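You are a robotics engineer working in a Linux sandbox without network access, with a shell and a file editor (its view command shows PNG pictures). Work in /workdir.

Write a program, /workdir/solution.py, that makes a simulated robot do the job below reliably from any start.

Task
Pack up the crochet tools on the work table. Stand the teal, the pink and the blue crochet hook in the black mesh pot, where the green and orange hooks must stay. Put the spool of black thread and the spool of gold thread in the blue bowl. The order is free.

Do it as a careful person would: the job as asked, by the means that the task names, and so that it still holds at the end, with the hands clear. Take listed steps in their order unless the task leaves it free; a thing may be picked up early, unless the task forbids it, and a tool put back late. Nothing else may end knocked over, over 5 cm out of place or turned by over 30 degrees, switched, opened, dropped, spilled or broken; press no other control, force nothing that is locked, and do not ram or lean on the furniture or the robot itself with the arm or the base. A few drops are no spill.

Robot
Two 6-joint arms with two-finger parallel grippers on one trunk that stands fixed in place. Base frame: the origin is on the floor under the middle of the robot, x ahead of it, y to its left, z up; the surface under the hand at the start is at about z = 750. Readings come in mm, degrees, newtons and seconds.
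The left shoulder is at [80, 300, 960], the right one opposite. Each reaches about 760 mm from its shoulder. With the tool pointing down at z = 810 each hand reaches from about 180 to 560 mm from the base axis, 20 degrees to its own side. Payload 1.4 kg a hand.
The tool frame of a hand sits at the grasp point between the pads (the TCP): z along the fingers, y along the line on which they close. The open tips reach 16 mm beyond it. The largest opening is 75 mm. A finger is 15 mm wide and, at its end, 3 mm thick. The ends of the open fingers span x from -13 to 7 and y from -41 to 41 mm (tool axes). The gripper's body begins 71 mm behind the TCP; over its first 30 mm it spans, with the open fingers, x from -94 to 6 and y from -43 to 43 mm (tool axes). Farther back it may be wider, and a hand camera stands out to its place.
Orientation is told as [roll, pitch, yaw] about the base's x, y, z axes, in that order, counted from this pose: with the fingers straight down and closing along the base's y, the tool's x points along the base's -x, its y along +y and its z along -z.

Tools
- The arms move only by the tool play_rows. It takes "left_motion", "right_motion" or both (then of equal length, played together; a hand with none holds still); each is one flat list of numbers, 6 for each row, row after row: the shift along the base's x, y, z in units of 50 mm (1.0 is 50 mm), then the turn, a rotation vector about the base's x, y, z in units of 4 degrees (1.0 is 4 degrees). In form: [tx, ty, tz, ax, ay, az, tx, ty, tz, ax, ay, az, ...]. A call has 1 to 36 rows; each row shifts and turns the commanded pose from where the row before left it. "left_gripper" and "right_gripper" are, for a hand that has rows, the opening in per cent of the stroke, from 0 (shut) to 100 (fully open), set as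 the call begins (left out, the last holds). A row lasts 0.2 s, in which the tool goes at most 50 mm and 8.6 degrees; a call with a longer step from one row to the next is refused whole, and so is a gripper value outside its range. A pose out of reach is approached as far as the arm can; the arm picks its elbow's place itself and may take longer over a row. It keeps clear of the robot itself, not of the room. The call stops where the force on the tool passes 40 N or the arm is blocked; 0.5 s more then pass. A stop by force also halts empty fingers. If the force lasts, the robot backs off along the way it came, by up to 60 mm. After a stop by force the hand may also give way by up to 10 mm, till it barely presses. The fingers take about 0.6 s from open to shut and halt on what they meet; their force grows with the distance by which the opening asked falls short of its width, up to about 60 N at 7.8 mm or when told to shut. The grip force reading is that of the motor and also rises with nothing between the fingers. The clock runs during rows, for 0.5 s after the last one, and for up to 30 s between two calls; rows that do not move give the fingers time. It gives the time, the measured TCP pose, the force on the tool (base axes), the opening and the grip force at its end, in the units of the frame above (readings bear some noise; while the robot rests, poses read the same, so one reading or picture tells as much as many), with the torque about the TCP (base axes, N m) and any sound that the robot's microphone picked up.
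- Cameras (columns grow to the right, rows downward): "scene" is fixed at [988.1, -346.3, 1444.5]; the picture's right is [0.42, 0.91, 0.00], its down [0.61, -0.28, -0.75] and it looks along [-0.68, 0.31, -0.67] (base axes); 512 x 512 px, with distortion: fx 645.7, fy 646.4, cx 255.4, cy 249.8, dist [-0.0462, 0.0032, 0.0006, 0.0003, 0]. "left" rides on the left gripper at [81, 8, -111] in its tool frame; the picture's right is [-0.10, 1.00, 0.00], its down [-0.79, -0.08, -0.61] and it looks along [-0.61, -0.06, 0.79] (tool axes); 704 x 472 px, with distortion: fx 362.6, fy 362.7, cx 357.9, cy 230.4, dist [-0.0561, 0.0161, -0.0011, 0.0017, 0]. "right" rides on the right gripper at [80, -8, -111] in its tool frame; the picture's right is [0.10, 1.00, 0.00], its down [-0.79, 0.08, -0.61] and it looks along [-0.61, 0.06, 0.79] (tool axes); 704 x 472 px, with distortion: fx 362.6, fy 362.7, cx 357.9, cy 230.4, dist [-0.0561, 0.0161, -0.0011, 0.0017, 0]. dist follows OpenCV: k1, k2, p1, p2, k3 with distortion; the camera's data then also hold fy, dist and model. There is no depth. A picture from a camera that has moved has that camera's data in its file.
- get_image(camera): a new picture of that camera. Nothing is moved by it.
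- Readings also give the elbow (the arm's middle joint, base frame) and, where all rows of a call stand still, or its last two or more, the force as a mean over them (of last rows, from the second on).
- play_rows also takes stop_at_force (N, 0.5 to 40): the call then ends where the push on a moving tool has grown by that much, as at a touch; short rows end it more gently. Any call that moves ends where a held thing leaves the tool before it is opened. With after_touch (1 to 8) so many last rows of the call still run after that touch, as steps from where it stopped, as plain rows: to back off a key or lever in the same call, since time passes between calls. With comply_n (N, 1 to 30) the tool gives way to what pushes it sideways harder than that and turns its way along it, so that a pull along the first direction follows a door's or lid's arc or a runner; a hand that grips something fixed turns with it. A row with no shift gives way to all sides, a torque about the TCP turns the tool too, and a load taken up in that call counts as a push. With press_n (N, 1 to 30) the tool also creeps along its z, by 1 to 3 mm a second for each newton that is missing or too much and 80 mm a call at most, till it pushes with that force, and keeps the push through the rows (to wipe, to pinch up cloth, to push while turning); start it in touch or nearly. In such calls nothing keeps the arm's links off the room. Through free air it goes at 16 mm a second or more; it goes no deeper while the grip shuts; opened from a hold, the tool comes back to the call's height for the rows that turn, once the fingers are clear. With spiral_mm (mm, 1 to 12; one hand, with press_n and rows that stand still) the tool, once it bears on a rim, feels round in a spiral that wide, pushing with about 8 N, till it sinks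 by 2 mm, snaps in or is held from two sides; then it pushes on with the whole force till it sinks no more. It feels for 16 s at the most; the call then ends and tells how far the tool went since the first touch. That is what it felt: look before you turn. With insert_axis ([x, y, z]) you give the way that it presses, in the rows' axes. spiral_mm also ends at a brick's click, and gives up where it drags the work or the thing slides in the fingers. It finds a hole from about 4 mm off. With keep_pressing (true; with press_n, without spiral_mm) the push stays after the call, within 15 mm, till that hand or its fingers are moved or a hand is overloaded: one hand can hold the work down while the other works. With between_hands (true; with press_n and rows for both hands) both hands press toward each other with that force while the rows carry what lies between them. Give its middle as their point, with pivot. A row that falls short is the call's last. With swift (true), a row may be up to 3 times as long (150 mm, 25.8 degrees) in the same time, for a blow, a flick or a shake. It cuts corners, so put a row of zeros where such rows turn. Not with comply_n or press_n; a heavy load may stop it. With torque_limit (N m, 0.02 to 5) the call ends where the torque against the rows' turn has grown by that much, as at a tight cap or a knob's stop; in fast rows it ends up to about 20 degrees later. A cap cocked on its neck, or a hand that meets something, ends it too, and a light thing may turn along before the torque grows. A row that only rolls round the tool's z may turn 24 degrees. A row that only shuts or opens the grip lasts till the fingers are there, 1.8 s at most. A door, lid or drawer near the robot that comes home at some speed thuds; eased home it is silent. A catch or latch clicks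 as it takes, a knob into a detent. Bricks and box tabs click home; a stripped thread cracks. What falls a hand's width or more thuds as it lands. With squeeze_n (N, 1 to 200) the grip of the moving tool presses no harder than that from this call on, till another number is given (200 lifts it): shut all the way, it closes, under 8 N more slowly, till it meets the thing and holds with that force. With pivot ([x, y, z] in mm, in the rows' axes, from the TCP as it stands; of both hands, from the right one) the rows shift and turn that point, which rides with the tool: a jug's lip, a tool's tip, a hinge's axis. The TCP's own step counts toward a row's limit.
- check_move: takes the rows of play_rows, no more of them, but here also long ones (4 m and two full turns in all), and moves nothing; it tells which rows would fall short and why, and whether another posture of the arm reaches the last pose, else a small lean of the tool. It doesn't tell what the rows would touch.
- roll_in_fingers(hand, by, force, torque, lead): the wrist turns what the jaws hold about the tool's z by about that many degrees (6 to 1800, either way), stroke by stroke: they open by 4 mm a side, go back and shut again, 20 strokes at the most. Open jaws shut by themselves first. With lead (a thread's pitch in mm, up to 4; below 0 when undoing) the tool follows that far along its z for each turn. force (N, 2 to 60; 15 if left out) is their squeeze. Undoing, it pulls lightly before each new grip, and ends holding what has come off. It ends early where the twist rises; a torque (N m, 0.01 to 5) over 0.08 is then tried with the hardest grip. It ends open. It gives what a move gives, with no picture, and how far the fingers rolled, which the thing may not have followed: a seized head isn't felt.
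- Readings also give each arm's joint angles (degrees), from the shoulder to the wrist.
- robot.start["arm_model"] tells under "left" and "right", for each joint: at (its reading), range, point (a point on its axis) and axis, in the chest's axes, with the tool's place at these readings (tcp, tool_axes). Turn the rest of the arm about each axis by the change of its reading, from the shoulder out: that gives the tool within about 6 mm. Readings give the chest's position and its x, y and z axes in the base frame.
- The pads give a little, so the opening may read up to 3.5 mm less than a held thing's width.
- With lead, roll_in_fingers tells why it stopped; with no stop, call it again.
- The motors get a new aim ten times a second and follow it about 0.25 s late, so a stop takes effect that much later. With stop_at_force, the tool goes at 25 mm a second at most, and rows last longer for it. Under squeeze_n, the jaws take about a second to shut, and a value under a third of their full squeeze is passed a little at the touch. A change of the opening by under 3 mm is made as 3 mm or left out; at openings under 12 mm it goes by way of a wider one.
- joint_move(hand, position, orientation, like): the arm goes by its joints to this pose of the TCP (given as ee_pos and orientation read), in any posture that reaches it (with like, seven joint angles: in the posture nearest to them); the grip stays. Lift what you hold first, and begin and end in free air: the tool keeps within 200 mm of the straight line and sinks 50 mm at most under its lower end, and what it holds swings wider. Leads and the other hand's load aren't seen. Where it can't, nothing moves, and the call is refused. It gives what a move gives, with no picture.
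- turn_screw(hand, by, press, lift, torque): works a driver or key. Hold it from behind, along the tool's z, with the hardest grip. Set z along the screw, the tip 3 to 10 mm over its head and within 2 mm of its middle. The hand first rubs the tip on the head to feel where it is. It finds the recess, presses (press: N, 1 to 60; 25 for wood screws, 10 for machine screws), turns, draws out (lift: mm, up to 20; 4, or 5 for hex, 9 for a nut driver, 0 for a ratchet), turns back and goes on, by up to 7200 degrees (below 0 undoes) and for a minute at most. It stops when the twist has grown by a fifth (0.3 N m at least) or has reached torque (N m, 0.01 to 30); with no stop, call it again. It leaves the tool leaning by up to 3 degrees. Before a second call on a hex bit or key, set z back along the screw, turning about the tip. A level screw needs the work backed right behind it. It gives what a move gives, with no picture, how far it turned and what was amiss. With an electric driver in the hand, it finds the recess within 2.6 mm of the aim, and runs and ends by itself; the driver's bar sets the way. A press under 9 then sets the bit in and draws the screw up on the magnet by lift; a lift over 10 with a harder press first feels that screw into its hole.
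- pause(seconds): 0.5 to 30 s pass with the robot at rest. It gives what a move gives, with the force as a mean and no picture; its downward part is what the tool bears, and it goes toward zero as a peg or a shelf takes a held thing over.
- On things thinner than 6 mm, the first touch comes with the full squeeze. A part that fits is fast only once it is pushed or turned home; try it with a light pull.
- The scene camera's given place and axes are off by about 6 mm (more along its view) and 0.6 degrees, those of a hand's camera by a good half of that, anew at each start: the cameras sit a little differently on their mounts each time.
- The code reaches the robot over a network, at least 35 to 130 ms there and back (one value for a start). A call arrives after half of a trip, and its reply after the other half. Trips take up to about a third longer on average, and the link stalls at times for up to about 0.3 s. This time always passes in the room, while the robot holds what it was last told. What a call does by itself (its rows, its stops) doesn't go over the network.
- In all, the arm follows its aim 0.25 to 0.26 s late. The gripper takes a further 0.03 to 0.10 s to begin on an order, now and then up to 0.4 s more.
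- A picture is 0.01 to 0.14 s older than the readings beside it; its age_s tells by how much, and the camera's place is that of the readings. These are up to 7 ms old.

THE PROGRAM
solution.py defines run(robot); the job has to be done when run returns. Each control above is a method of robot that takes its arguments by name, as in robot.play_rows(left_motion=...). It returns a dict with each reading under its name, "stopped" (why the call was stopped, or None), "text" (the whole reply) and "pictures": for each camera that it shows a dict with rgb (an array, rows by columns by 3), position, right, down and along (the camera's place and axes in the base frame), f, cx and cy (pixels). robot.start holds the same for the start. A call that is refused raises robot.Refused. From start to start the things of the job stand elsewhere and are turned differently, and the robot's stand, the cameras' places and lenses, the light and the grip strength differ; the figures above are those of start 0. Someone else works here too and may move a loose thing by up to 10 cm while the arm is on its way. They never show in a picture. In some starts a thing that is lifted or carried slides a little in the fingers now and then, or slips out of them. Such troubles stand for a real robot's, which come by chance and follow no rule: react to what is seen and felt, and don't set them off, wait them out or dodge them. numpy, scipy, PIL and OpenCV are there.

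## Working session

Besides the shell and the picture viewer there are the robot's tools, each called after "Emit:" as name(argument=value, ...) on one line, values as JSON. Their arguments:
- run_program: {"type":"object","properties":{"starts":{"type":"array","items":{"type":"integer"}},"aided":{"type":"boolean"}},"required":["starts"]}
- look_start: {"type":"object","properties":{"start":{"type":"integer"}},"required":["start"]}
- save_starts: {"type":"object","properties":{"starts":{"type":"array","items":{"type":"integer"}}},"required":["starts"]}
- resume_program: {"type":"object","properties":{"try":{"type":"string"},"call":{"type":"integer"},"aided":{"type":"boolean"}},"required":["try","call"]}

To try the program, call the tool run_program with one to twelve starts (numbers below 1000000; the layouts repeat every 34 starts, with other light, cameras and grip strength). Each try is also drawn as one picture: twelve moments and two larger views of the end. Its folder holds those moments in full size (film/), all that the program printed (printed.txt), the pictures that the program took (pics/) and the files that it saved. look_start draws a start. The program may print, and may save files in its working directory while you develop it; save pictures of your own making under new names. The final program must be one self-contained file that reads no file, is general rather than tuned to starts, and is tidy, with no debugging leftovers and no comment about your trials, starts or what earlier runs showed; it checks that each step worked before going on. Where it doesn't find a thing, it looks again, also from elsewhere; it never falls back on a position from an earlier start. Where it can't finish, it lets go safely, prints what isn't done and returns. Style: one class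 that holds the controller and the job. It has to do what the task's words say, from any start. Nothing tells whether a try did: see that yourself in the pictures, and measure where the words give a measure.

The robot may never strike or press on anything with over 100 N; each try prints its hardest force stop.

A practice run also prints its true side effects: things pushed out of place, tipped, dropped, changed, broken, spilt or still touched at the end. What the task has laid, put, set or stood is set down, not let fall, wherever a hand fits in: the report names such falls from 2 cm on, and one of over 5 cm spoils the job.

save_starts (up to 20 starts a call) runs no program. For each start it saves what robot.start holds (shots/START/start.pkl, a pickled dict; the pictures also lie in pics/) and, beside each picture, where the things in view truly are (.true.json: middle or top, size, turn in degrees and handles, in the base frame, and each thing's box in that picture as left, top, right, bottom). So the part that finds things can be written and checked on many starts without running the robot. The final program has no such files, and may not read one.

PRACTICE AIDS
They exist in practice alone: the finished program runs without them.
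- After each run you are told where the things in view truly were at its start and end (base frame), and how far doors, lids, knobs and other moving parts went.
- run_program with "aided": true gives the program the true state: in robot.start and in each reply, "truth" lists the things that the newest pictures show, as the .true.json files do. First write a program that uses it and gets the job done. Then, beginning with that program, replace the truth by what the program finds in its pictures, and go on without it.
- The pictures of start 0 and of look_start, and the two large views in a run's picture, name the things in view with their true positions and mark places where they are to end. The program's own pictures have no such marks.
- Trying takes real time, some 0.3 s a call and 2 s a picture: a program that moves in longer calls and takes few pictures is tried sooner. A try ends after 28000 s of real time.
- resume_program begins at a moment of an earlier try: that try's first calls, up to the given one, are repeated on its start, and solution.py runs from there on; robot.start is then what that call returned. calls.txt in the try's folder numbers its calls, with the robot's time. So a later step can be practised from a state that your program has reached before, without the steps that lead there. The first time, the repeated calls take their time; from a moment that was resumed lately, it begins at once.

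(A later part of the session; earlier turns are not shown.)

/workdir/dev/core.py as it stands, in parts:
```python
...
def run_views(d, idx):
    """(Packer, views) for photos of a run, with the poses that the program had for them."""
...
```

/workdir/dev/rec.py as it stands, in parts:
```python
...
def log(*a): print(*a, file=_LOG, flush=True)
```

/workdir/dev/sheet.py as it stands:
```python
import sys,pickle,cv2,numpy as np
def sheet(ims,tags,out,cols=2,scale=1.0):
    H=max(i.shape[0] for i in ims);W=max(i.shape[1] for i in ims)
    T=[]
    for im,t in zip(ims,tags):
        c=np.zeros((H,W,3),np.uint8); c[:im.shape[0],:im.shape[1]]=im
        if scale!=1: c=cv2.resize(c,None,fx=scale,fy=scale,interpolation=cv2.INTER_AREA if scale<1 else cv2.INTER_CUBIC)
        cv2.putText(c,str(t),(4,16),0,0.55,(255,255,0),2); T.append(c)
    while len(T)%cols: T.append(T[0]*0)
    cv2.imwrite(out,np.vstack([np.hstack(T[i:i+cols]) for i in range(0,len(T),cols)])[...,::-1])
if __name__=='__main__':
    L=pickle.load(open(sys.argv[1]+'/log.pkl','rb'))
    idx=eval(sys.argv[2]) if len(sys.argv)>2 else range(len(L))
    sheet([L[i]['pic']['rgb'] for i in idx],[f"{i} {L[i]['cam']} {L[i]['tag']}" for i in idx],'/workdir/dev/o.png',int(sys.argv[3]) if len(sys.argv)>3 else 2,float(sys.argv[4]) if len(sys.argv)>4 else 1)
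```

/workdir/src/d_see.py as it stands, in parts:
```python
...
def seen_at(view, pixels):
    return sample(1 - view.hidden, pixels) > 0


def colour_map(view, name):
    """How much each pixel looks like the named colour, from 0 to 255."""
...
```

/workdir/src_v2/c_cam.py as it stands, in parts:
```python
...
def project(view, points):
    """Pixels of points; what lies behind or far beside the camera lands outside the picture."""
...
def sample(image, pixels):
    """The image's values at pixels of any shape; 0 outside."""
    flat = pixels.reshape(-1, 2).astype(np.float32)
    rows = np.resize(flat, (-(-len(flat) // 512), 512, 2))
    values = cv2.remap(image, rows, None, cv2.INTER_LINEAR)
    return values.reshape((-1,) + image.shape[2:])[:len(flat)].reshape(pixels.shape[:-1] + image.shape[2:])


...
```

Emit:
run_program(starts=[21,24,26,27,28,29])

```text
start 21: the program ran to its end; ended at 455 s after 205 calls; force stops 0; side effects: none; picture: runs/024_start21/film.png
truly, at the start (base frame, mm): crochet hook middle [515.0, 127.0, 752.0], turned 86.0 degrees; hook pot middle [620.0, -220.0, 799.0], turned 0.0 degrees; crochet hook middle [441.0, 135.0, 752.0], turned 87.0 degrees; crochet hook middle [408.0, 190.0, 753.0], turned 95.0 degrees; thread spool middle [716.0, 30.0, 778.0], turned 66.0 degrees; sorting bowl middle [515.0, -89.0, 773.0], turned 10.0 degrees; thread spool middle [632.0, 118.0, 778.0], turned 163.0 degrees; crochet hook middle [611.0, -210.0, 817.0], turned 95.0 degrees; crochet hook middle [627.0, -209.0, 817.0], turned 96.0 degrees; fringed eye patch middle [696.0, 279.0, 752.0], its own corners [[581.0, 226.0, 752.0], [778.0, 174.0, 752.0], [815.0, 316.0, 752.0], [623.0, 391.0, 752.0]], 100% lying open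; yarn end middle [692.0, -212.0, 751.0]; wool needle middle [565.0, 40.0, 751.0], turned 158.0 degrees; banded yarn skein middle [662.0, -95.0, 774.0]; part-used yarn skein middle [736.0, -128.0, 769.0]; yarn skein middle [653.0, 9.0, 770.0]; yarn tangle middle [760.0, -62.0, 762.0]
truly, at the end (base frame, mm): crochet hook middle [605.0, -205.0, 819.0], turned -109.0 degrees; hook pot middle [620.0, -220.0, 799.0], turned 0.0 degrees; crochet hook middle [608.0, -211.0, 819.0], turned -94.0 degrees; crochet hook middle [633.0, -204.0, 825.0], turned -43.0 degrees; thread spool middle [528.0, -96.0, 782.0], turned 35.0 degrees; sorting bowl middle [515.0, -89.0, 773.0], turned 10.0 degrees; thread spool middle [500.0, -80.0, 782.0], turned 157.0 degrees; crochet hook middle [617.0, -209.0, 816.0], turned 88.0 degrees; crochet hook middle [626.0, -209.0, 817.0], turned 95.0 degrees; fringed eye patch middle [696.0, 279.0, 752.0], its own corners [[581.0, 226.0, 752.0], [778.0, 174.0, 752.0], [815.0, 316.0, 752.0], [623.0, 391.0, 752.0]], 100% lying open; yarn end middle [692.0, -212.0, 751.0]
All is packed.

start 24: the program ran to its end; ended at 497 s after 215 calls; force stops 0; side effects: none; picture: runs/024_start24/film.png
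truly, at the start (base frame, mm): crochet hook middle [519.0, 248.0, 752.0], turned 98.0 degrees; hook pot middle [620.0, -170.0, 799.0], turned 0.0 degrees; crochet hook middle [433.0, 37.0, 752.0], turned -91.0 degrees; crochet hook middle [466.0, 184.0, 753.0], turned 86.0 degrees; thread spool middle [656.0, 133.0, 778.0], turned -107.0 degrees; sorting bowl middle [525.0, -20.0, 773.0], turned 124.0 degrees; thread spool middle [647.0, 185.0, 778.0], turned -160.0 degrees; crochet hook middle [611.0, -160.0, 817.0], turned 95.0 degrees; crochet hook middle [627.0, -159.0, 817.0], turned 96.0 degrees; wool needle middle [565.0, 90.0, 751.0], turned 158.0 degrees; fringed eye patch middle [696.0, 329.0, 752.0], its own corners [[581.0, 276.0, 752.0], [778.0, 224.0, 752.0], [815.0, 366.0, 752.0], [623.0, 441.0, 752.0]], 100% lying open; yarn end middle [692.0, -162.0, 751.0]; yarn skein middle [653.0, 59.0, 770.0]; banded yarn skein middle [662.0, -45.0, 774.0]; part-used yarn skein middle [736.0, -78.0, 769.0]
truly, at the end (base frame, mm): crochet hook middle [627.0, -183.0, 816.0], turned -107.0 degrees; hook pot middle [620.0, -170.0, 799.0], turned 0.0 degrees; crochet hook middle [611.0, -183.0, 819.0], turned -71.0 degrees; crochet hook middle [606.0, -176.0, 819.0], turned 74.0 degrees; thread spool middle [537.0, -29.0, 782.0], turned -95.0 degrees; sorting bowl middle [525.0, -20.0, 773.0], turned 124.0 degrees; thread spool middle [517.0, -14.0, 782.0], turned 173.0 degrees; crochet hook middle [615.0, -160.0, 816.0], turned 93.0 degrees; crochet hook middle [623.0, -159.0, 816.0], turned 99.0 degrees; wool needle middle [565.0, 90.0, 751.0], turned 158.0 degrees; fringed eye patch middle [696.0, 329.0, 752.0], its own corners [[581.0, 276.0, 752.0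], [778.0, 224.0, 752.0], [815.0, 366.0, 752.0], [623.0, 441.0, 752.0]], 100% lying open
All is packed.

start 26: the program ran to its end; ended at 704 s after 305 calls; force stops 0; side effects: none; picture: runs/024_start26/film.png
truly, at the start (base frame, mm): crochet hook middle [520.0, 74.0, 752.0], turned 90.0 degrees; hook pot middle [620.0, -270.0, 799.0], turned 0.0 degrees; crochet hook middle [448.0, 118.0, 752.0], turned 91.0 degrees; crochet hook middle [478.0, 144.0, 753.0], turned 96.0 degrees; thread spool middle [720.0, 53.0, 778.0], turned -91.0 degrees; sorting bowl middle [536.0, -96.0, 773.0], turned 88.0 degrees; thread spool middle [584.0, 70.0, 778.0], turned -71.0 degrees; crochet hook middle [611.0, -260.0, 817.0], turned 95.0 degrees; crochet hook middle [627.0, -259.0, 817.0], turned 96.0 degrees; yarn end middle [692.0, -262.0, 751.0]; banded yarn skein middle [662.0, -145.0, 774.0]; fringed eye patch middle [696.0, 229.0, 752.0], its own corners [[581.0, 176.0, 752.0], [778.0, 124.0, 752.0], [815.0, 266.0, 752.0], [623.0, 341.0, 752.0]], 100% lying open; wool needle middle [565.0, -10.0, 751.0], turned 158.0 degrees; part-used yarn skein middle [736.0, -178.0, 769.0]; yarn skein middle [653.0, -41.0, 770.0]; yarn tangle middle [760.0, -112.0, 762.0]
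truly, at the end (base frame, mm): crochet hook middle [611.0, -259.0, 816.0], turned -97.0 degrees; hook pot middle [620.0, -270.0, 799.0], turned 0.0 degrees; crochet hook middle [606.0, -256.0, 820.0], turned -102.0 degrees; crochet hook middle [628.0, -283.0, 818.0], turned 75.0 degrees; thread spool middle [548.0, -101.0, 782.0], turned -104.0 degrees; sorting bowl middle [536.0, -96.0, 773.0], turned 88.0 degrees; thread spool middle [519.0, -88.0, 782.0], turned -72.0 degrees; crochet hook middle [618.0, -259.0, 816.0], turned 87.0 degrees; crochet hook middle [626.0, -259.0, 816.0], turned 91.0 degrees; yarn end middle [692.0, -262.0, 751.0]; banded yarn skein middle [662.0, -145.0, 774.0]; fringed eye patch middle [696.0, 229.0, 752.0], its own corners [[581.0, 176.0, 752.0], [778.0, 124.0, 752.0], [815.0, 266.0, 752.0], [623.0, 341.0, 752.0]], 100% lying open
Looking again, because not yet in its place: the teal hook.
Looking again, because not yet in its place: the teal hook.
Not done, or not seen in its place: the teal hook.

start 27: the program ran to its end; ended at 1244 s after 536 calls; force stops 0; side effects: none; picture: runs/024_start27/film.png
truly, at the start (base frame, mm): crochet hook middle [570.0, 124.0, 752.0], turned 90.0 degrees; hook pot middle [670.0, -220.0, 799.0], turned 0.0 degrees; crochet hook middle [459.0, -159.0, 752.0], turned -92.0 degrees; crochet hook middle [497.0, 72.0, 753.0], turned 122.0 degrees; thread spool middle [623.0, 12.0, 778.0], turned -87.0 degrees; sorting bowl middle [565.0, -85.0, 773.0], turned 176.0 degrees; thread spool middle [746.0, 92.0, 778.0], turned -101.0 degrees; crochet hook middle [661.0, -210.0, 817.0], turned 95.0 degrees; crochet hook middle [677.0, -209.0, 817.0], turned 96.0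 degrees; wool needle middle [615.0, 40.0, 751.0], turned 158.0 degrees; fringed eye patch middle [746.0, 279.0, 752.0], its own corners [[631.0, 226.0, 752.0], [828.0, 174.0, 752.0], [865.0, 316.0, 752.0], [673.0, 391.0, 752.0]], 100% lying open; yarn end middle [742.0, -212.0, 751.0]; banded yarn skein middle [712.0, -95.0, 774.0]; yarn skein middle [703.0, 9.0, 770.0]; part-used yarn skein middle [786.0, -128.0, 769.0]
truly, at the end (base frame, mm): crochet hook middle [662.0, -232.0, 816.0], turned -74.0 degrees; hook pot middle [670.0, -220.0, 799.0], turned 0.0 degrees; crochet hook middle [682.0, -202.0, 820.0], turned 118.0 degrees; crochet hook middle [680.0, -231.0, 818.0], turned 87.0 degrees; thread spool middle [579.0, -90.0, 782.0], turned -96.0 degrees; sorting bowl middle [565.0, -85.0, 773.0], turned 176.0 degrees; thread spool middle [551.0, -75.0, 782.0], turned -121.0 degrees; crochet hook middle [662.0, -210.0, 817.0], turned 95.0 degrees; crochet hook middle [670.0, -210.0, 816.0], turned 100.0 degrees
Looking again, because the teal hook is not seen in the hand.
Looking again, because the teal hook is not seen in the hand.
Looking again, because the teal hook is not seen in the hand.
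Looking again, because the right arm's move was cut short (stopped in row 9 (right hand): the held thing left the tool; the commanded pose is now the measured one).
Looking again, because the pink hook is not between the fingers.
Looking again, because the pot is not where it was.
Not done, or not seen in its place: the green hook.

start 28: the program ran to its end; ended at 1146 s after 475 calls; force stops 0; side effects: none; picture: runs/024_start28/film.png
truly, at the start (base frame, mm): crochet hook middle [520.0, 174.0, 752.0], turned 90.0 degrees; hook pot middle [620.0, -170.0, 799.0], turned 0.0 degrees; crochet hook middle [439.0, 162.0, 752.0], turned 94.0 degrees; crochet hook middle [491.0, 143.0, 753.0], turned 103.0 degrees; thread spool middle [689.0, 158.0, 778.0], turned -54.0 degrees; sorting bowl middle [512.0, -21.0, 773.0], turned 175.0 degrees; thread spool middle [515.0, 274.0, 778.0], turned 4.0 degrees; crochet hook middle [611.0, -160.0, 817.0], turned 95.0 degrees; crochet hook middle [627.0, -159.0, 817.0], turned 96.0 degrees; wool needle middle [565.0, 90.0, 751.0], turned 158.0 degrees; fringed eye patch middle [696.0, 329.0, 752.0], its own corners [[581.0, 276.0, 752.0], [778.0, 224.0, 752.0], [815.0, 366.0, 752.0], [623.0, 441.0, 752.0]], 100% lying open; yarn end middle [692.0, -162.0, 751.0]; yarn skein middle [653.0, 59.0, 770.0]; banded yarn skein middle [662.0, -45.0, 774.0]; part-used yarn skein middle [736.0, -78.0, 769.0]
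truly, at the end (base frame, mm): crochet hook middle [634.0, -149.0, 823.0], turned -72.0 degrees; hook pot middle [620.0, -170.0, 799.0], turned 0.0 degrees; crochet hook middle [608.0, -149.0, 823.0], turned -110.0 degrees; crochet hook middle [604.0, -159.0, 819.0], turned 91.0 degrees; thread spool middle [522.0, -30.0, 782.0], turned -76.0 degrees; sorting bowl middle [512.0, -21.0, 773.0], turned 175.0 degrees; thread spool middle [495.0, -11.0, 782.0], turned -26.0 degrees; crochet hook middle [617.0, -159.0, 816.0], turned 88.0 degrees; crochet hook middle [627.0, -159.0, 817.0], turned 95.0 degrees; wool needle middle [565.0, 90.0, 751.0], turned 158.0 degrees; fringed eye patch middle [696.0, 329.0, 752.0], its own corners [[581.0, 276.0, 752.0], [778.0, 224.0, 752.0], [815.0, 366.0, 752.0], [623.0, 441.0, 752.0]], 100% lying open
Looking again, because no way into the pot for the teal hook.
Looking again, because no way into the pot for the teal hook.
Looking again, because no way into the pot for the teal hook.
Looking again, because the pink hook is not seen standing in the pot.
Looking again, because the right arm's move was cut short (stopped in row 5 (right hand): the held thing left the tool; the commanded pose is now the measured one).
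Looking again, because the blue hook is not seen standing in the pot.
All is packed.

start 29: the program ran to its end; ended at 429 s after 194 calls; force stops 0; side effects: none; picture: runs/024_start29/film.png
truly, at the start (base frame, mm): crochet hook middle [520.0, 74.0, 752.0], turned 90.0 degrees; hook pot middle [620.0, -270.0, 799.0], turned 0.0 degrees; crochet hook middle [468.0, -84.0, 752.0], turned -173.0 degrees; crochet hook middle [409.0, -217.0, 753.0], turned -98.0 degrees; thread spool middle [719.0, -31.0, 778.0], turned 69.0 degrees; sorting bowl middle [505.0, -189.0, 773.0], turned 85.0 degrees; thread spool middle [537.0, 160.0, 778.0], turned -70.0 degrees; crochet hook middle [611.0, -260.0, 817.0], turned 95.0 degrees; crochet hook middle [627.0, -259.0, 817.0], turned 96.0 degrees; banded yarn skein middle [662.0, -145.0, 774.0]; fringed eye patch middle [696.0, 229.0, 752.0], its own corners [[581.0, 176.0, 752.0], [778.0, 124.0, 752.0], [815.0, 266.0, 752.0], [623.0, 341.0, 752.0]], 100% lying open; wool needle middle [565.0, -10.0, 751.0], turned 158.0 degrees; part-used yarn skein middle [736.0, -178.0, 769.0]; yarn skein middle [653.0, -41.0, 770.0]; yarn tangle middle [760.0, -112.0, 762.0]
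truly, at the end (base frame, mm): crochet hook middle [613.0, -260.0, 816.0], turned -90.0 degrees; hook pot middle [620.0, -270.0, 799.0], turned 0.0 degrees; crochet hook middle [613.0, -285.0, 818.0], turned -68.0 degrees; crochet hook middle [632.0, -280.0, 818.0], turned -85.0 degrees; thread spool middle [518.0, -189.0, 782.0], turned 74.0 degrees; sorting bowl middle [505.0, -189.0, 773.0], turned 85.0 degrees; thread spool middle [488.0, -191.0, 782.0], turned -118.0 degrees; crochet hook middle [618.0, -260.0, 816.0], turned 90.0 degrees; crochet hook middle [626.0, -259.0, 816.0], turned 94.0 degrees; yarn end middle [692.0, -262.0, 751.0]; banded yarn skein middle [662.0, -145.0, 774.0]
All is packed.
```

```bash
cd /workdir && sh dev/brief.sh runs/024_start26 runs/024_start27 runs/024_start28 2>&1 | cut -c1-220 | head -150; cat dev/brief.sh dev/ctx.sh
```

```text
== runs/024_start26
0:SURVEY 35:black 59:gold 84:teal 119:pink 124:pink 160:blue 169:LAY 177:blue 221:SURVEY 264:SURVEY real 850.3806879520416 cpu 245.168789237 
== runs/024_start27
0:SURVEY 35:black 58:gold 81:teal 94:LAY 103:teal !!! [126] measure_grip: the teal hook is not seen in the hand 131:SURVEY !!! [177] measure_grip: the teal hook is not seen in the hand 182:SURVEY !!! [217] measure_grip: 
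== runs/024_start28
0:SURVEY 35:black 61:gold 85:teal 95:LAY 107:teal !!! [122] stand_hook: no way into the pot for the teal hook 127:SURVEY !!! [158] stand_hook: no way into the pot for the teal hook 161:SURVEY !!! [192] stand_hook: no way
# key events of the runs given
for d in "$@"; do echo "== $d"; grep -E '!!!|^\[[0-9]+\] (take_spool|take_hook|put_down|survey)|Traceback|Error|^real' $d/log.txt | cut -c1-170 | sed -E 's/^\[([0-9]+)\] take_(spool|hook) /\1:/; s/^\[([0-9]+)\] put_down.*/\1:LAY/; s/^\[([0-9]+)\] survey.*/\1:SURVEY/' | tr '\n' ' '; echo; done
# ctx.sh RUN FROM TO : log between two call numbers, condensed
awk -v a=$2 -v b=$3 '{ if (match($0, /\[[0-9]+\] /)) n = substr($0, RSTART+1, RLENGTH-3)+0; if (n>=a && n<=b) print }' /workdir/runs/$1/log.txt | grep -v "find_hook.*None\|^park\|plan_view\|^ *approach \|insertion_styles\|find_vessel" | sed -E 's/ F\[.*//; s/ rot[0-9.]+//; s/\(np.float64\(([^)]*)\), np.float64\(([^)]*)\)\)/\1,\2/' | cut -c1-${4:-175}
```

View /workdir/runs/024_start27/film.png

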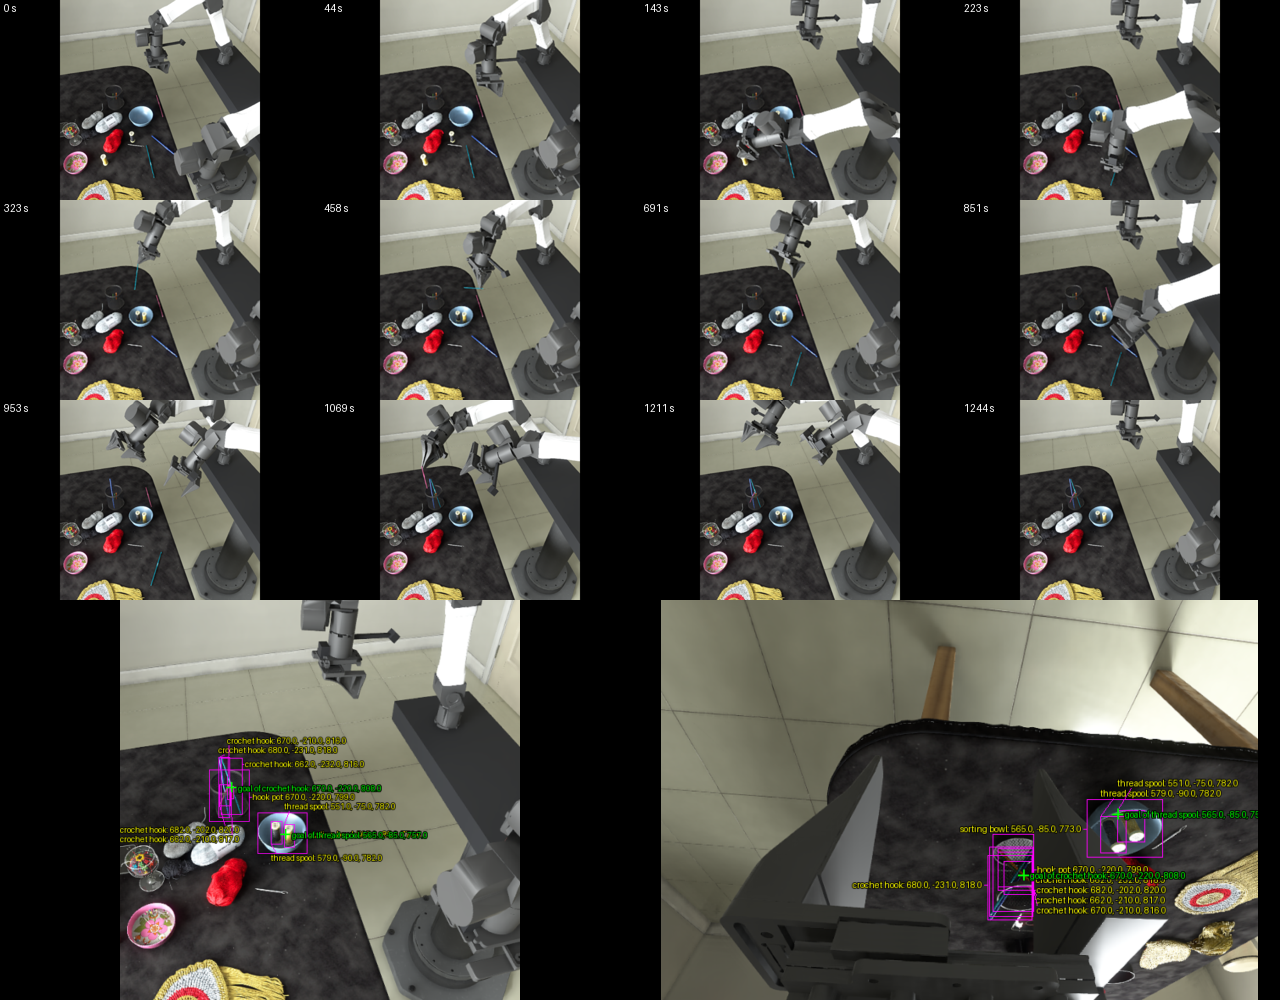

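```bash
cd /workdir && sh dev/brief.sh runs/024_start27 runs/024_start28; sh dev/ctx.sh 024_start27 103 131; echo ....; sh dev/ctx.sh 024_start27 165 182
```

```text
== runs/024_start27
0:SURVEY 35:black 58:gold 81:teal 94:LAY 103:teal !!! [126] measure_grip: the teal hook is not seen in the hand 131:SURVEY !!! [177] measure_grip: the teal hook is not seen in the hand 182:SURVEY !!! [217] measure_grip: the teal hook is not seen in the hand 222:SURVEY 253:LAY 262:pink !!! [272] play: the right arm's move was cut short (stopped in row 9 (right hand): the held thing left the tool; the commanded pose is now the measured one) 278:SURVEY 310:pink !!! [318] check_grip: the pink hook is not between the fingers 324:SURVEY 356:blue 366:LAY 375:blue 409:teal 443:pink !!! [465] check_vessel: the pot is not where it was 471:SURVEY real 1742.7850461006165 cpu 554.6671950379999 
== runs/024_start28
0:SURVEY 35:black 61:gold 85:teal 95:LAY 107:teal !!! [122] stand_hook: no way into the pot for the teal hook 127:SURVEY !!! [158] stand_hook: no way into the pot for the teal hook 161:SURVEY !!! [192] stand_hook: no way into the pot for the teal hook 195:SURVEY 226:LAY 234:pink !!! [265] stand_hook: the pink hook is not seen standing in the pot 269:SURVEY 300:blue 310:LAY 318:blue !!! [330] play: the right arm's move was cut short (stopped in row 5 (right hand): the held thing left the tool; the commanded pose is now the measured one) 335:SURVEY 368:teal 400:blue !!! [430] stand_hook: the blue hook is not seen standing in the pot 434:SURVEY real 1565.374278306961 cpu 545.075069454 
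[103] take_hook teal
 plan_hook_pick right teal -> <right p[522.9,109.4,766.9] hd60 pit38 yt0 c7.7 opening=28.00 style=[-1.,38.,6.3]>
 [103] approach teal <right p[522.9,109.4,766.9] hd60 pit38 yt0 c7.7 opening=28.00 style=[-1.,38.,6.3]>
  [104] travel right -> at[523.4,109.3,839.5] err[0.6,-0.1,2.6] w75.0 g0
  [105] photo #28 right
  find_hook teal -> <ends=[589.2,227.2,752.,516.1,97.4,752.] score=0.71 share=0.92>
  find_hook pink -> <ends=[724.8,20.8,752.2,851.7,98.8,752.2] score=0.05 share=0.07>
  find_hook blue -> <ends=[541.5,13.,753.,458.9,137.1,753.] score=0.22 share=0.22>
  plan_hook_pick right teal {-1.0,38.0:0} -> <right p[521.2,106.5,766.9] hd61 pit38 yt0 c1.2 opening=28.00 style=[-1.,38.,0.]>
 [105] grasp teal <right p[521.2,106.5,766.9] hd61 pit38 yt0 c1.2 opening=28.00 style=[-1.,38.,0.]> None
  [106] set_opening right 28.00 -> at[524.1,110.5,839.8] err[1.3,1.1,3.] w27.8 g0
  [107] glide right [521.2,106.5,790.9] -> at[520.3,106.5,793.1] err[-0.8,0.,2.2] w27.8 g0
  [108] glide right [521.2,106.5,778.9] -> at[520.,106.2,776.6] err[-1.2,-0.2,-2.2] w27.8 g0
  [109] settle right 2.50 2 -> at[521.3,106.1,778.5] err[0.2,-0.3,-0.3] w27.8 g0
  [110] glide right [521.2,106.5,764.9] -> at[521.9,106.6,766.2] err[0.8,0.2,1.3] w27.8 g0
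  [111] glide right [521.2,106.5,761.9] -> at[522.,106.5,765.9] err[0.9,0.,4.] w27.8 g0
  [112] set_opening right 0 7 -> at[524.3,108.8,766.] err[3.2,2.3,4.1] w2.5 g29
  [113] glide right [521.2,106.5,836.9] -> at[521.1,105.8,831.3] err[-0.1,-0.7,-5.6] w2.5 g28
take_hook teal -> True
[113] stand_hook 
 plan_insertion teal [17.4,0.,5.3,-100.,0.,97.1] -> <right p[628.6,-215.4,892.1] hd-48 pit44 yt-14 c3.8 up=[-0.1,-0.3,1.] gap=5.32>
 [114] travel right -> at[611.3,-248.8,1023.2] err[0.3,1.1,1.8] w2.5 g29
 [115] settle right 2.00 -> at[611.1,-250.2,1021.9] err[0.1,-0.2,0.5] w2.5 g29
 [116] travel left -> at[617.2,67.8,1062.2] err[0.,2.,2.4] w20.5 g0
 [117] set_opening left 75.00 -> at[619.5,65.9,1060.3] err[2.3,0.1,0.5] w75.0 g0
 [118] photo #29 left
 [119] photo #30 scene
 fit_rim pot [671.7,-217.,848.] [0.1,-1.,-0.5,-0.1,0.8,0.] -> <centre=[673.9,-216.7,847.9] score=0.66>
 fit_rim pot [671.7,-217.,848.] [0.,-1.,-0.7,-0.1,0.7,0.] -> <centre=[673.5,-216.9,847.9] score=0.69>
 find_hook teal 2.50 -> <ends=[645.7,-214.8,825.1,622.8,-245.8,969.] score=0.30 share=1.00>
 measure_grip  -> [-47.8,-0.,41.4]
 plan_insertion teal [-35.5,-0.,40.6,-147.8,-0.,138.5] -> <right p[617.7,-223.2,951.5] hd-46 pit46 yt-16 c4.9 up=[-0.2,-0.2,1.] gap=5.32>
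 [120] travel right -> at[590.2,-249.9,1083.7] err[-0.1,0.7,2.8] w2.5 g29
 [123] settle right 2.00 -> at[590.,-250.7,1080.6] err[-0.4,-0.1,-0.3] w2.5 g28
 [124] travel left -> at[643.6,84.6,1040.3] err[-0.4,0.5,1.9] w75.0 g0
 [125] photo #31 left
 [126] photo #32 scene
 fit_rim pot [671.7,-217.,848.] [0.1,-1.,-0.5,-0.1,0.8,0.] -> <centre=[673.2,-216.7,847.7] score=0.65>
 fit_rim pot [671.7,-217.,848.] [0.,-1.,-0.7,-0.1,0.7,0.] -> <centre=[673.3,-217.3,848.4] score=0.69>
 find_hook teal 2.50 -> <ends=[620.5,-228.4,947.4,591.9,-260.,1090.2] score=0.13 share=0.71>
!!! [126] measure_grip: the teal hook is not seen in the hand
[126] recover 
 [128] travel left -> at[330.7,340.7,986.2] err[0.7,0.7,1.2] w75.0 g0
 [130] travel right -> at[331.8,-339.8,985.7] err[1.8,0.2,0.7] w2.5 g29
[131] survey 
....
 [165] travel left -> at[644.5,86.4,1039.7] err[-0.7,2.,1.8] w75.0 g0
 [166] photo #48 left
 [167] photo #49 scene
 fit_rim pot [671.6,-217.3,848.] [0.,-1.,-0.5,-0.1,0.8,0.] -> <centre=[673.6,-216.6,847.2] score=0.67>
 fit_rim pot [671.6,-217.3,848.] [0.,-1.,-0.7,-0.1,0.7,0.] -> <centre=[673.3,-217.4,848.3] score=0.70>
 find_hook teal 2.50 -> <ends=[594.6,-261.7,1089.9,622.8,-227.6,947.6] score=0.19 share=0.72>
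 measure_grip  -> [48.4,0.,-43.5]
 plan_insertion teal [15.8,0.,0.5,-99.5,-0.,94.9] -> <right p[631.,-219.1,890.] hd-47 pit43 yt-14 c3.9 up=[-0.1,-0.3,1.] gap=5.32>
 [168] travel right -> at[613.1,-252.6,1019.3] err[-0.3,1.,-0.1] w2.5 g28
 [169] travel left -> at[619.1,65.1,1054.4] err[2.1,-0.8,-5.1] w75.0 g0
 [170] photo #50 left
 [171] photo #51 scene
 fit_rim pot [671.6,-217.3,848.] [0.1,-1.,-0.5,-0.1,0.8,0.] -> <centre=[674.7,-216.6,847.4] score=0.69>
 fit_rim pot [671.6,-217.3,848.] [0.,-1.,-0.7,-0.1,0.7,0.] -> <centre=[673.4,-217.2,848.] score=0.71>
 find_hook teal 2.50 -> <ends=[624.9,-247.6,965.5,645.4,-212.9,822.] score=0.31 share=1.00>
 measure_grip  -> [-50.,-0.1,43.1]
 plan_insertion teal [-35.7,-0.,41.8,-149.5,-0.1,138.] -> <right p[616.8,-222.3,952.4] hd-47 pit47 yt-16 c4.8 up=[-0.2,-0.2,1.] gap=5.32>
 [172] travel right -> at[589.1,-248.7,1083.9] err[-0.3,1.,2.1] w2.5 g28
 [174] settle right 2.00 -> at[589.1,-249.5,1080.1] err[-0.3,0.2,-1.7] w2.5 g28
 [175] travel left -> at[642.3,84.8,1038.9] err[-1.3,0.8,1.4] w75.0 g0
 [176] photo #52 left
 [177] photo #53 scene
 fit_rim pot [671.6,-217.3,848.] [0.1,-1.,-0.5,-0.1,0.8,0.] -> <centre=[672.6,-216.7,847.2] score=0.65>
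 fit_rim pot [671.6,-217.3,848.] [0.,-1.,-0.7,-0.1,0.7,0.] -> <centre=[673.3,-217.4,848.2] score=0.70>
 find_hook teal 2.50 -> <ends=[620.3,-229.5,948.,591.6,-260.5,1090.9] score=0.15 share=0.71>
!!! [177] measure_grip: the teal hook is not seen in the hand
[177] recover 
 [179] travel left -> at[329.8,339.9,984.9] err[-0.2,-0.1,-0.1] w75.0 g0
 [181] travel right -> at[329.9,-339.5,986.2] err[-0.1,0.5,1.2] w2.5 g29
[182] survey 
```

```bash
cd /workdir/dev && python t24.py 024_start27:29,30,31,32 2 1.0; cat t24.py | head -50
```

```text
# t24.py RUN:idx,... : photos with the first find_hook result after them drawn in
from core import *
from sheet import sheet
import re
ims=[];tags=[]
for spec in sys.argv[1].split('+'):
    d,idx=spec.split(':'); L=open(f'/workdir/runs/{d}/log.txt').read().split('\n')
    for i in map(int,idx.split(',')):
        m,(v,)=run_views(d,[i]); k=next(k for k,l in enumerate(L) if f'photo #{i} ' in l); im=v.rgb.copy(); got=False
        for l in L[k+1:k+14]:
            mm=re.search(r'(find_hook|find_spool) (\w+) .*?<ends=(\[.*?\]) score=([\d.]+)',l)
            if mm:
                got=True; e=np.array(eval(mm.group(3))).reshape(2,3)
                for u in project(v,e): cv2.circle(im,tuple(int(round(x)) for x in u),6,{'teal':(0,255,255),'pink':(255,0,255),'green':(0,255,0),'orange':(255,128,0)}.get(mm.group(2),(255,255,0)),1)
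            elif got and 'find_' not in l: break
        ims.append(im); tags.append(f'{d} {i}')
sheet(ims,tags,'o.png',int(sys.argv[2]),float(sys.argv[3]))
```

View /workdir/dev/o.png

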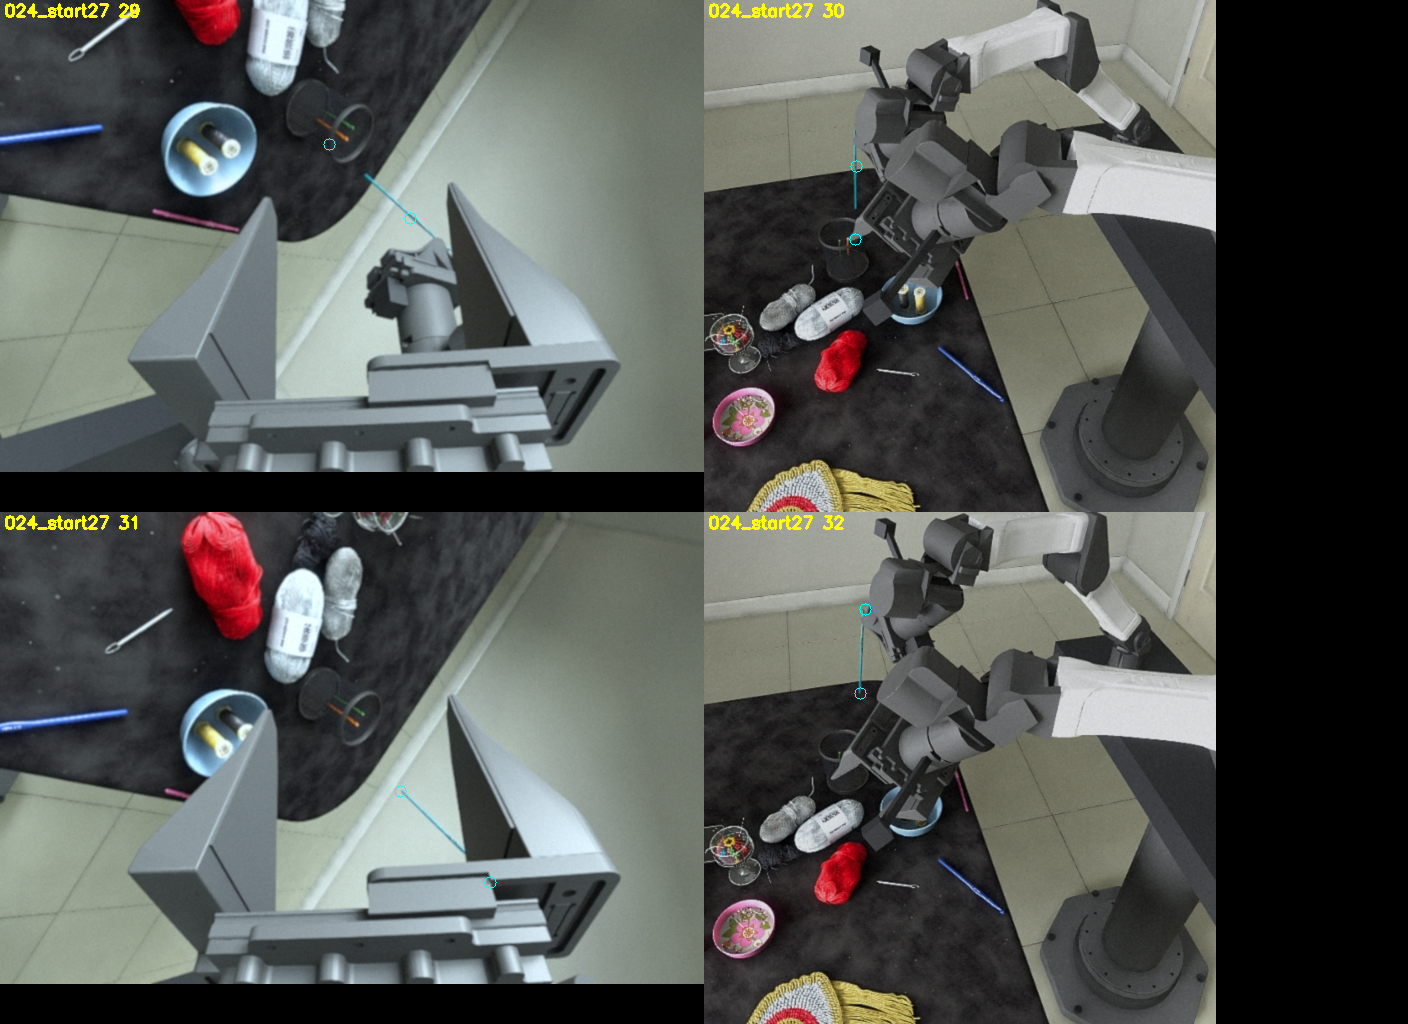

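```bash
cd /workdir/dev && cat core.py | head -70; cat > t27.py <<'E'
from core import *
from sheet import sheet
d,idx=sys.argv[1].split(':'); name=sys.argv[2]
m,vs=run_views(d,list(map(int,idx.split(','))))
ims=[]
for v in vs:
    c=colour_map(v,name)
    ims.append(np.clip(v.colour,0,255).astype(np.uint8)); ims.append(np.dstack([c,c,np.maximum(c,v.hidden*90)]))
    print(v.level)
sheet(ims,['']*len(ims),'o.png',2,1.0)
E
python t27.py 024_start27:29,31 teal
```

```text
import glob,pickle,os,sys,cv2
def src(*names):
    return "\n".join(open(f'/workdir/src/{n}').read() for n in names)
exec(compile(src(*sorted(f for f in os.listdir('/workdir/src') if f.endswith('.py'))),'core_src','exec'))
np.set_printoptions(suppress=True, precision=1, linewidth=200)
def load_rec(d):
    start,calls=pickle.load(open(d+'/rec.pkl','rb'))
    files=sorted((f for f in glob.glob(d+'/pics/*.png') if not os.path.basename(f).startswith('000_')),key=lambda f:int(os.path.basename(f).split('_')[0]))
    k=0
    for i,(n,kw,r) in enumerate(calls):
        for c,p in r.get('pictures',{}).items():
            assert files[k].endswith(c+'.png'),(files[k],c)
            p['rgb']=cv2.imread(files[k])[...,::-1].copy(); p['file']=files[k]; k+=1
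    return start,calls
class Refused(Exception): pass
class Replay:
    """Hands out the recorded replies in order."""
    def __init__(s,d):
        s.start,s.calls=load_rec(d); s.i=0; s.Refused=Refused
    def __getattr__(s,name):
        def g(**kw):
            n,k,r=s.calls[s.i]; s.i+=1
            assert n==name,(n,name,s.i)
            return r
        return g
import json
def truth(s):
    from lay import things
    T=things(s%34); out={}
    hooks=[t for t in T if t['name']=='crochet hook']
    for t in hooks:
        w,h=t['size'][1:]
        n=('teal' if w==6 else 'pink' if w==7 else 'blue') if t['tilt']<20 else ('green' if w==6 else 'orange')
        out[n]=t
    sp=[t for t in T if t['name']=='thread spool']
    out['black'],out['gold']=sp if len(sp)==2 else (None,sp[0])
    for t in T:
        if t['name']=='hook pot': out['pot']=t
        if t['name']=='sorting bowl': out['bowl']=t
    return out
def rod_truth(t):
    y,e=np.radians([t['yaw'],t['tilt']]); d=np.array([np.cos(y)*np.cos(e),np.sin(y)*np.cos(e),np.sin(e)])
    return np.array(t['centre'])+np.outer([-1,1],d)*t['size'][0]/2
def cached(s):
    d,views=pickle.load(open(f'/workdir/cache/s{s}.pkl','rb'))
    m=Packer.__new__(Packer); m.__dict__.update(d); return m,views
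ALL=[0,4,7,8,12,15,16,20,25,31]

def nshots(d): return 13 if int(os.path.basename(d)[:3])<=11 else 15
def run_views(d, idx):
    """(Packer, views) for photos of a run, with the poses that the program had for them."""
    d='/workdir/runs/'+d; start,calls=pickle.load(open(d+'/rec.pkl','rb')); P,cal,seat,H,tab=pickle.load(open(d+'/poses.pkl','rb'))[:5]
    F=sorted((f for f in glob.glob(d+'/pics/*.png') if not os.path.basename(f).startswith('000_')),key=lambda f:int(os.path.basename(f).split('_')[0]))
    pics=[(c,p) for n,kw,r in calls for c,p in r.get('pictures',{}).items()]
    class R: pass
    R.start=start; m=Packer(R); cal={h:np.append(c,np.zeros(22-len(c))) for h,c in cal.items()}; m.calibration,m.seat,m.heights,m.table=cal,seat,H,tab; views=[]
    scene=next((p[1:3] for p in P[nshots(d):] if p[0]=='scene'),None)
    for i in idx:
        c,p=pics[i]; v=make_view(c,dict(p,rgb=cv2.imread(F[i])[...,::-1].copy())); v.arms=P[i][3]; v.index=i
        if c in SIDE: v.q=v.arms[c][0]; v.place,v.axes=camera_pose(c,v.q,seat[c],cal[c])
        elif scene: v.place,v.axes=scene
        m.prepare(v,4); views.append(v)
    j=max(idx[-1],nshots(d)); m.things,m.bowl,m.pot=P[min(j,len(P)-1)][4:7]
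    return m,views
def draw(v,pts,col=(255,255,0),im=None):
    im=v.rgb.copy() if im is None else im
    for u in project(v,np.reshape(pts,(-1,3))): cv2.circle(im,(int(round(u[0])),int(round(u[1]))),1,col,-1)
    return im
42.68359375
44.92041015625
```

View /workdir/dev/o.png

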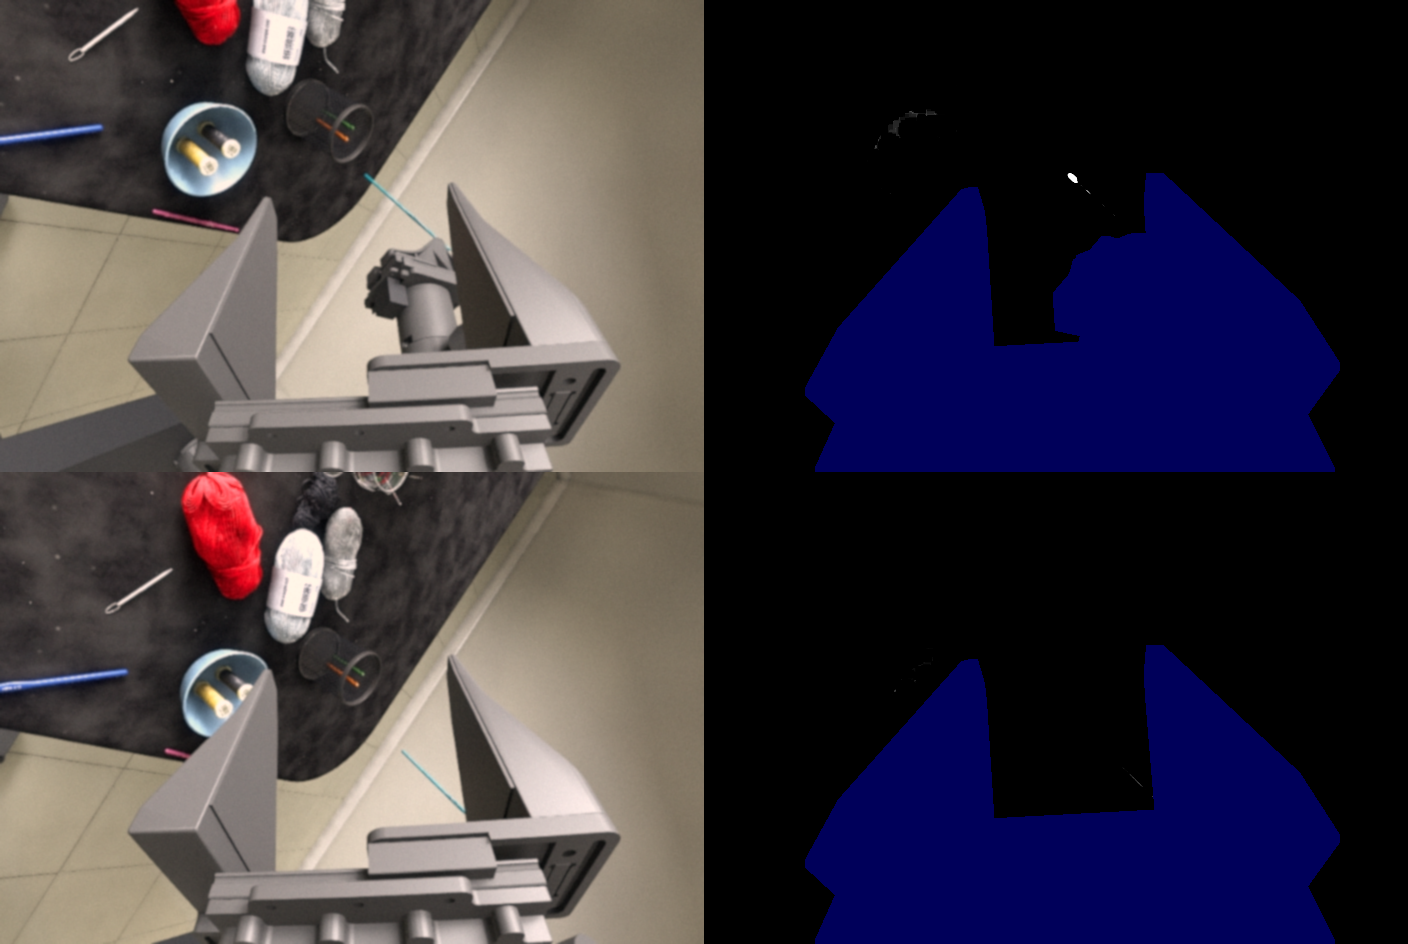

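```bash
cd /workdir/dev && cat > t28.py <<'E'
from core import *
import re
# all in-hand measurements of runs: colour of the hook against its background
for d in sys.argv[1:]:
    L=open(f'/workdir/runs/{d}/log.txt').read().split('\n')
    for k,l in enumerate(L):
        mm=re.search(r'find_hook (\w+) 2.50 -> <ends=(\[.*?\]) score=([\d.]+) share=([\d.]+)',l)
        if not mm: continue
        idx=[int(x) for x in re.findall(r'photo #(\d+)','\n'.join(L[max(k-5,0):k]))][-2:]
        name=mm.group(1); e=np.array(eval(mm.group(2))).reshape(2,3)
        m,vs=run_views(d,idx)
        for v in vs:
            bg=cv2.medianBlur(np.clip(v.colour,0,255).astype(np.uint8),13).astype(np.float32)
            px=project(v,np.linspace(e[0],e[1],40)); ok=seen_at(v,px)
            B=sample(bg,px); pale=ok&(B.min(1)>1.4*v.level)&(np.ptp(B,axis=1)<0.4*B.max(1))
            if pale.sum()<5: continue
            dev=v.colour-bg; dev-=dev.min(2,keepdims=True); C=dev.max(2)
            offs=np.array([(a,b) for a in range(-2,3) for b in range(-2,3)])
            q=px[pale][:,None]+offs; best=sample(C,q).argmax(1); q=q[np.arange(len(q)),best]
            hsv=cv2.cvtColor(sample(dev,q)[None]+1,cv2.COLOR_RGB2HSV)[0]
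            print(d,v.index,v.name,name,mm.group(3),'n',pale.sum(),'lvl %.0f'%v.level,'bg',np.median(B[pale],0),'hue',np.percentile(hsv[:,0],[20,50,80]),'C',np.percentile(hsv[:,2],[20,50,80]),'noise',np.percentile(C[(bg.min(2)>1.4*v.level)&(v.hidden==0)],[90,99]),'map %.2f'%(sample(colour_map(v,name),q).mean()/255))
E
python t28.py 024_start27 024_start28 024_start21 024_start29 023_start11 | cut -c1-190 | awk 'NR%2==1' | head -50
```

```text
024_start27 29 left teal 0.30 n 19 lvl 43 bg [200.4 191.1 177. ] hue [192.4 196.7 199.2] C [42.1 46.1 58.6] noise [ 2.2 17.4] map 0.06
024_start27 32 scene teal 0.13 n 21 lvl 37 bg [138. 136. 117.] hue [194.  195.2 196.3] C [54.  57.8 65.8] noise [ 3.6 27.2] map 0.43
024_start27 49 scene teal 0.19 n 21 lvl 37 bg [137. 136. 116.] hue [193.7 194.7 197.7] C [57.  63.5 71.7] noise [ 3.7 27.6] map 0.62
024_start27 52 left teal 0.15 n 21 lvl 46 bg [224.9 217.  200. ] hue [197.7 200.7 202.7] C [36.8 39.5 52.2] noise [ 2.4 24.6] map 0.02
024_start27 69 left teal 0.13 n 23 lvl 47 bg [227.1 220.  201.8] hue [197.  199.5 202.9] C [37.8 47.9 52.8] noise [ 2.4 26.8] map 0.02
024_start27 120 left blue 0.49 n 24 lvl 44 bg [173.3 165.9 156. ] hue [221.7 222.6 225. ] C [67.1 75.9 78.1] noise [ 2.  16.1] map 0.75
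024_start27 122 left blue 0.67 n 9 lvl 48 bg [172.1 166.  150.1] hue [223.9 226.2 226.8] C [70.6 85.2 87.2] noise [ 2.  20.1] map 0.70
024_start27 129 scene teal 0.32 n 5 lvl 37 bg [109.9 127.3 110.5] hue [  9.5 197.4 198.1] C [46.5 52.3 55.1] noise [ 3.7 26.6] map 0.23
024_start27 136 left pink 0.74 n 17 lvl 40 bg [136.1  96.2  91.4] hue [322.7 323.7 327.5] C [47.1 50.8 53.7] noise [ 2.  10.5] map 0.98
024_start27 157 left pink 0.71 n 13 lvl 50 bg [162.8 113.  110.1] hue [318.7 321.3 323.7] C [46.5 49.3 52.9] noise [ 2.3 24.2] map 0.99
024_start28 30 scene teal 0.48 n 9 lvl 51 bg [148.8 161.1 164.1] hue [183.1 184.5 185. ] C [35.2 39.8 40.9] noise [ 7.  41.3] map 0.93
024_start28 78 scene pink 0.82 n 10 lvl 51 bg [109.7  86.5  98.5] hue [346.7 348.9 350.3] C [42.2 50.  67. ] noise [ 7.4 43.1] map 1.00
024_start28 118 scene teal 0.71 n 7 lvl 51 bg [159.  169.6 174.3] hue [182.5 183.  184.5] C [41.8 43.5 44.4] noise [ 6.8 42.2] map 0.94
024_start28 120 scene teal 0.73 n 12 lvl 51 bg [145.7 152.5 153.3] hue [184.4 185.7 186.4] C [41.1 47.2 58.7] noise [ 6.7 41.9] map 0.92
024_start28 126 scene blue 0.74 n 12 lvl 51 bg [ 76.9  92.3 112.1] hue [229.7 230.3 230.9] C [50.3 56.3 57.6] noise [ 6.9 44.2] map 1.00
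024_start21 46 left blue 0.83 n 19 lvl 43 bg [ 72.   79.6 100.8] hue [220.  228.2 231.2] C [54.5 61.1 68.9] noise [ 3.5 24.5] map 0.94
024_start29 29 scene teal 0.66 n 9 lvl 51 bg [200.8 208.8 200.5] hue [183.6 187.6 196.3] C [43.2 46.6 66. ] noise [ 7.2 39.5] map 0.79
024_start29 37 scene pink 0.63 n 8 lvl 50 bg [134.6  83.6 103.2] hue [318.1 332.2 341.2] C [62.  65.8 80.7] noise [ 9.  40.9] map 1.00
024_start29 44 left blue 0.63 n 30 lvl 40 bg [135.7 152.5 198.3] hue [220.  222.4 224.3] C [41.  46.1 48.2] noise [ 1.8 19.6] map 0.98
023_start11 53 left pink 0.52 n 26 lvl 49 bg [240.3 224.7 221.8] hue [305.8 323.2 326.9] C [37.  40.1 45.8] noise [ 2.9 22.4] map 0.65
023_start11 61 left blue 0.61 n 24 lvl 45 bg [157.2 172.2 194.5] hue [235.5 237.5 240.2] C [36.  46.2 54.5] noise [ 2.6 19.2] map 0.98
023_start11 63 left blue 0.58 n 28 lvl 43 bg [159.7 165.9 187. ] hue [233.  236.2 245.5] C [33.1 37.8 52.5] noise [ 2.6 19.8] map 0.89
023_start11 65 left blue 0.70 n 11 lvl 46 bg [164.1 165.8 167.7] hue [228.2 233.3 236.1] C [52.5 58.6 63.8] noise [ 2.6 16.6] map 0.87
```

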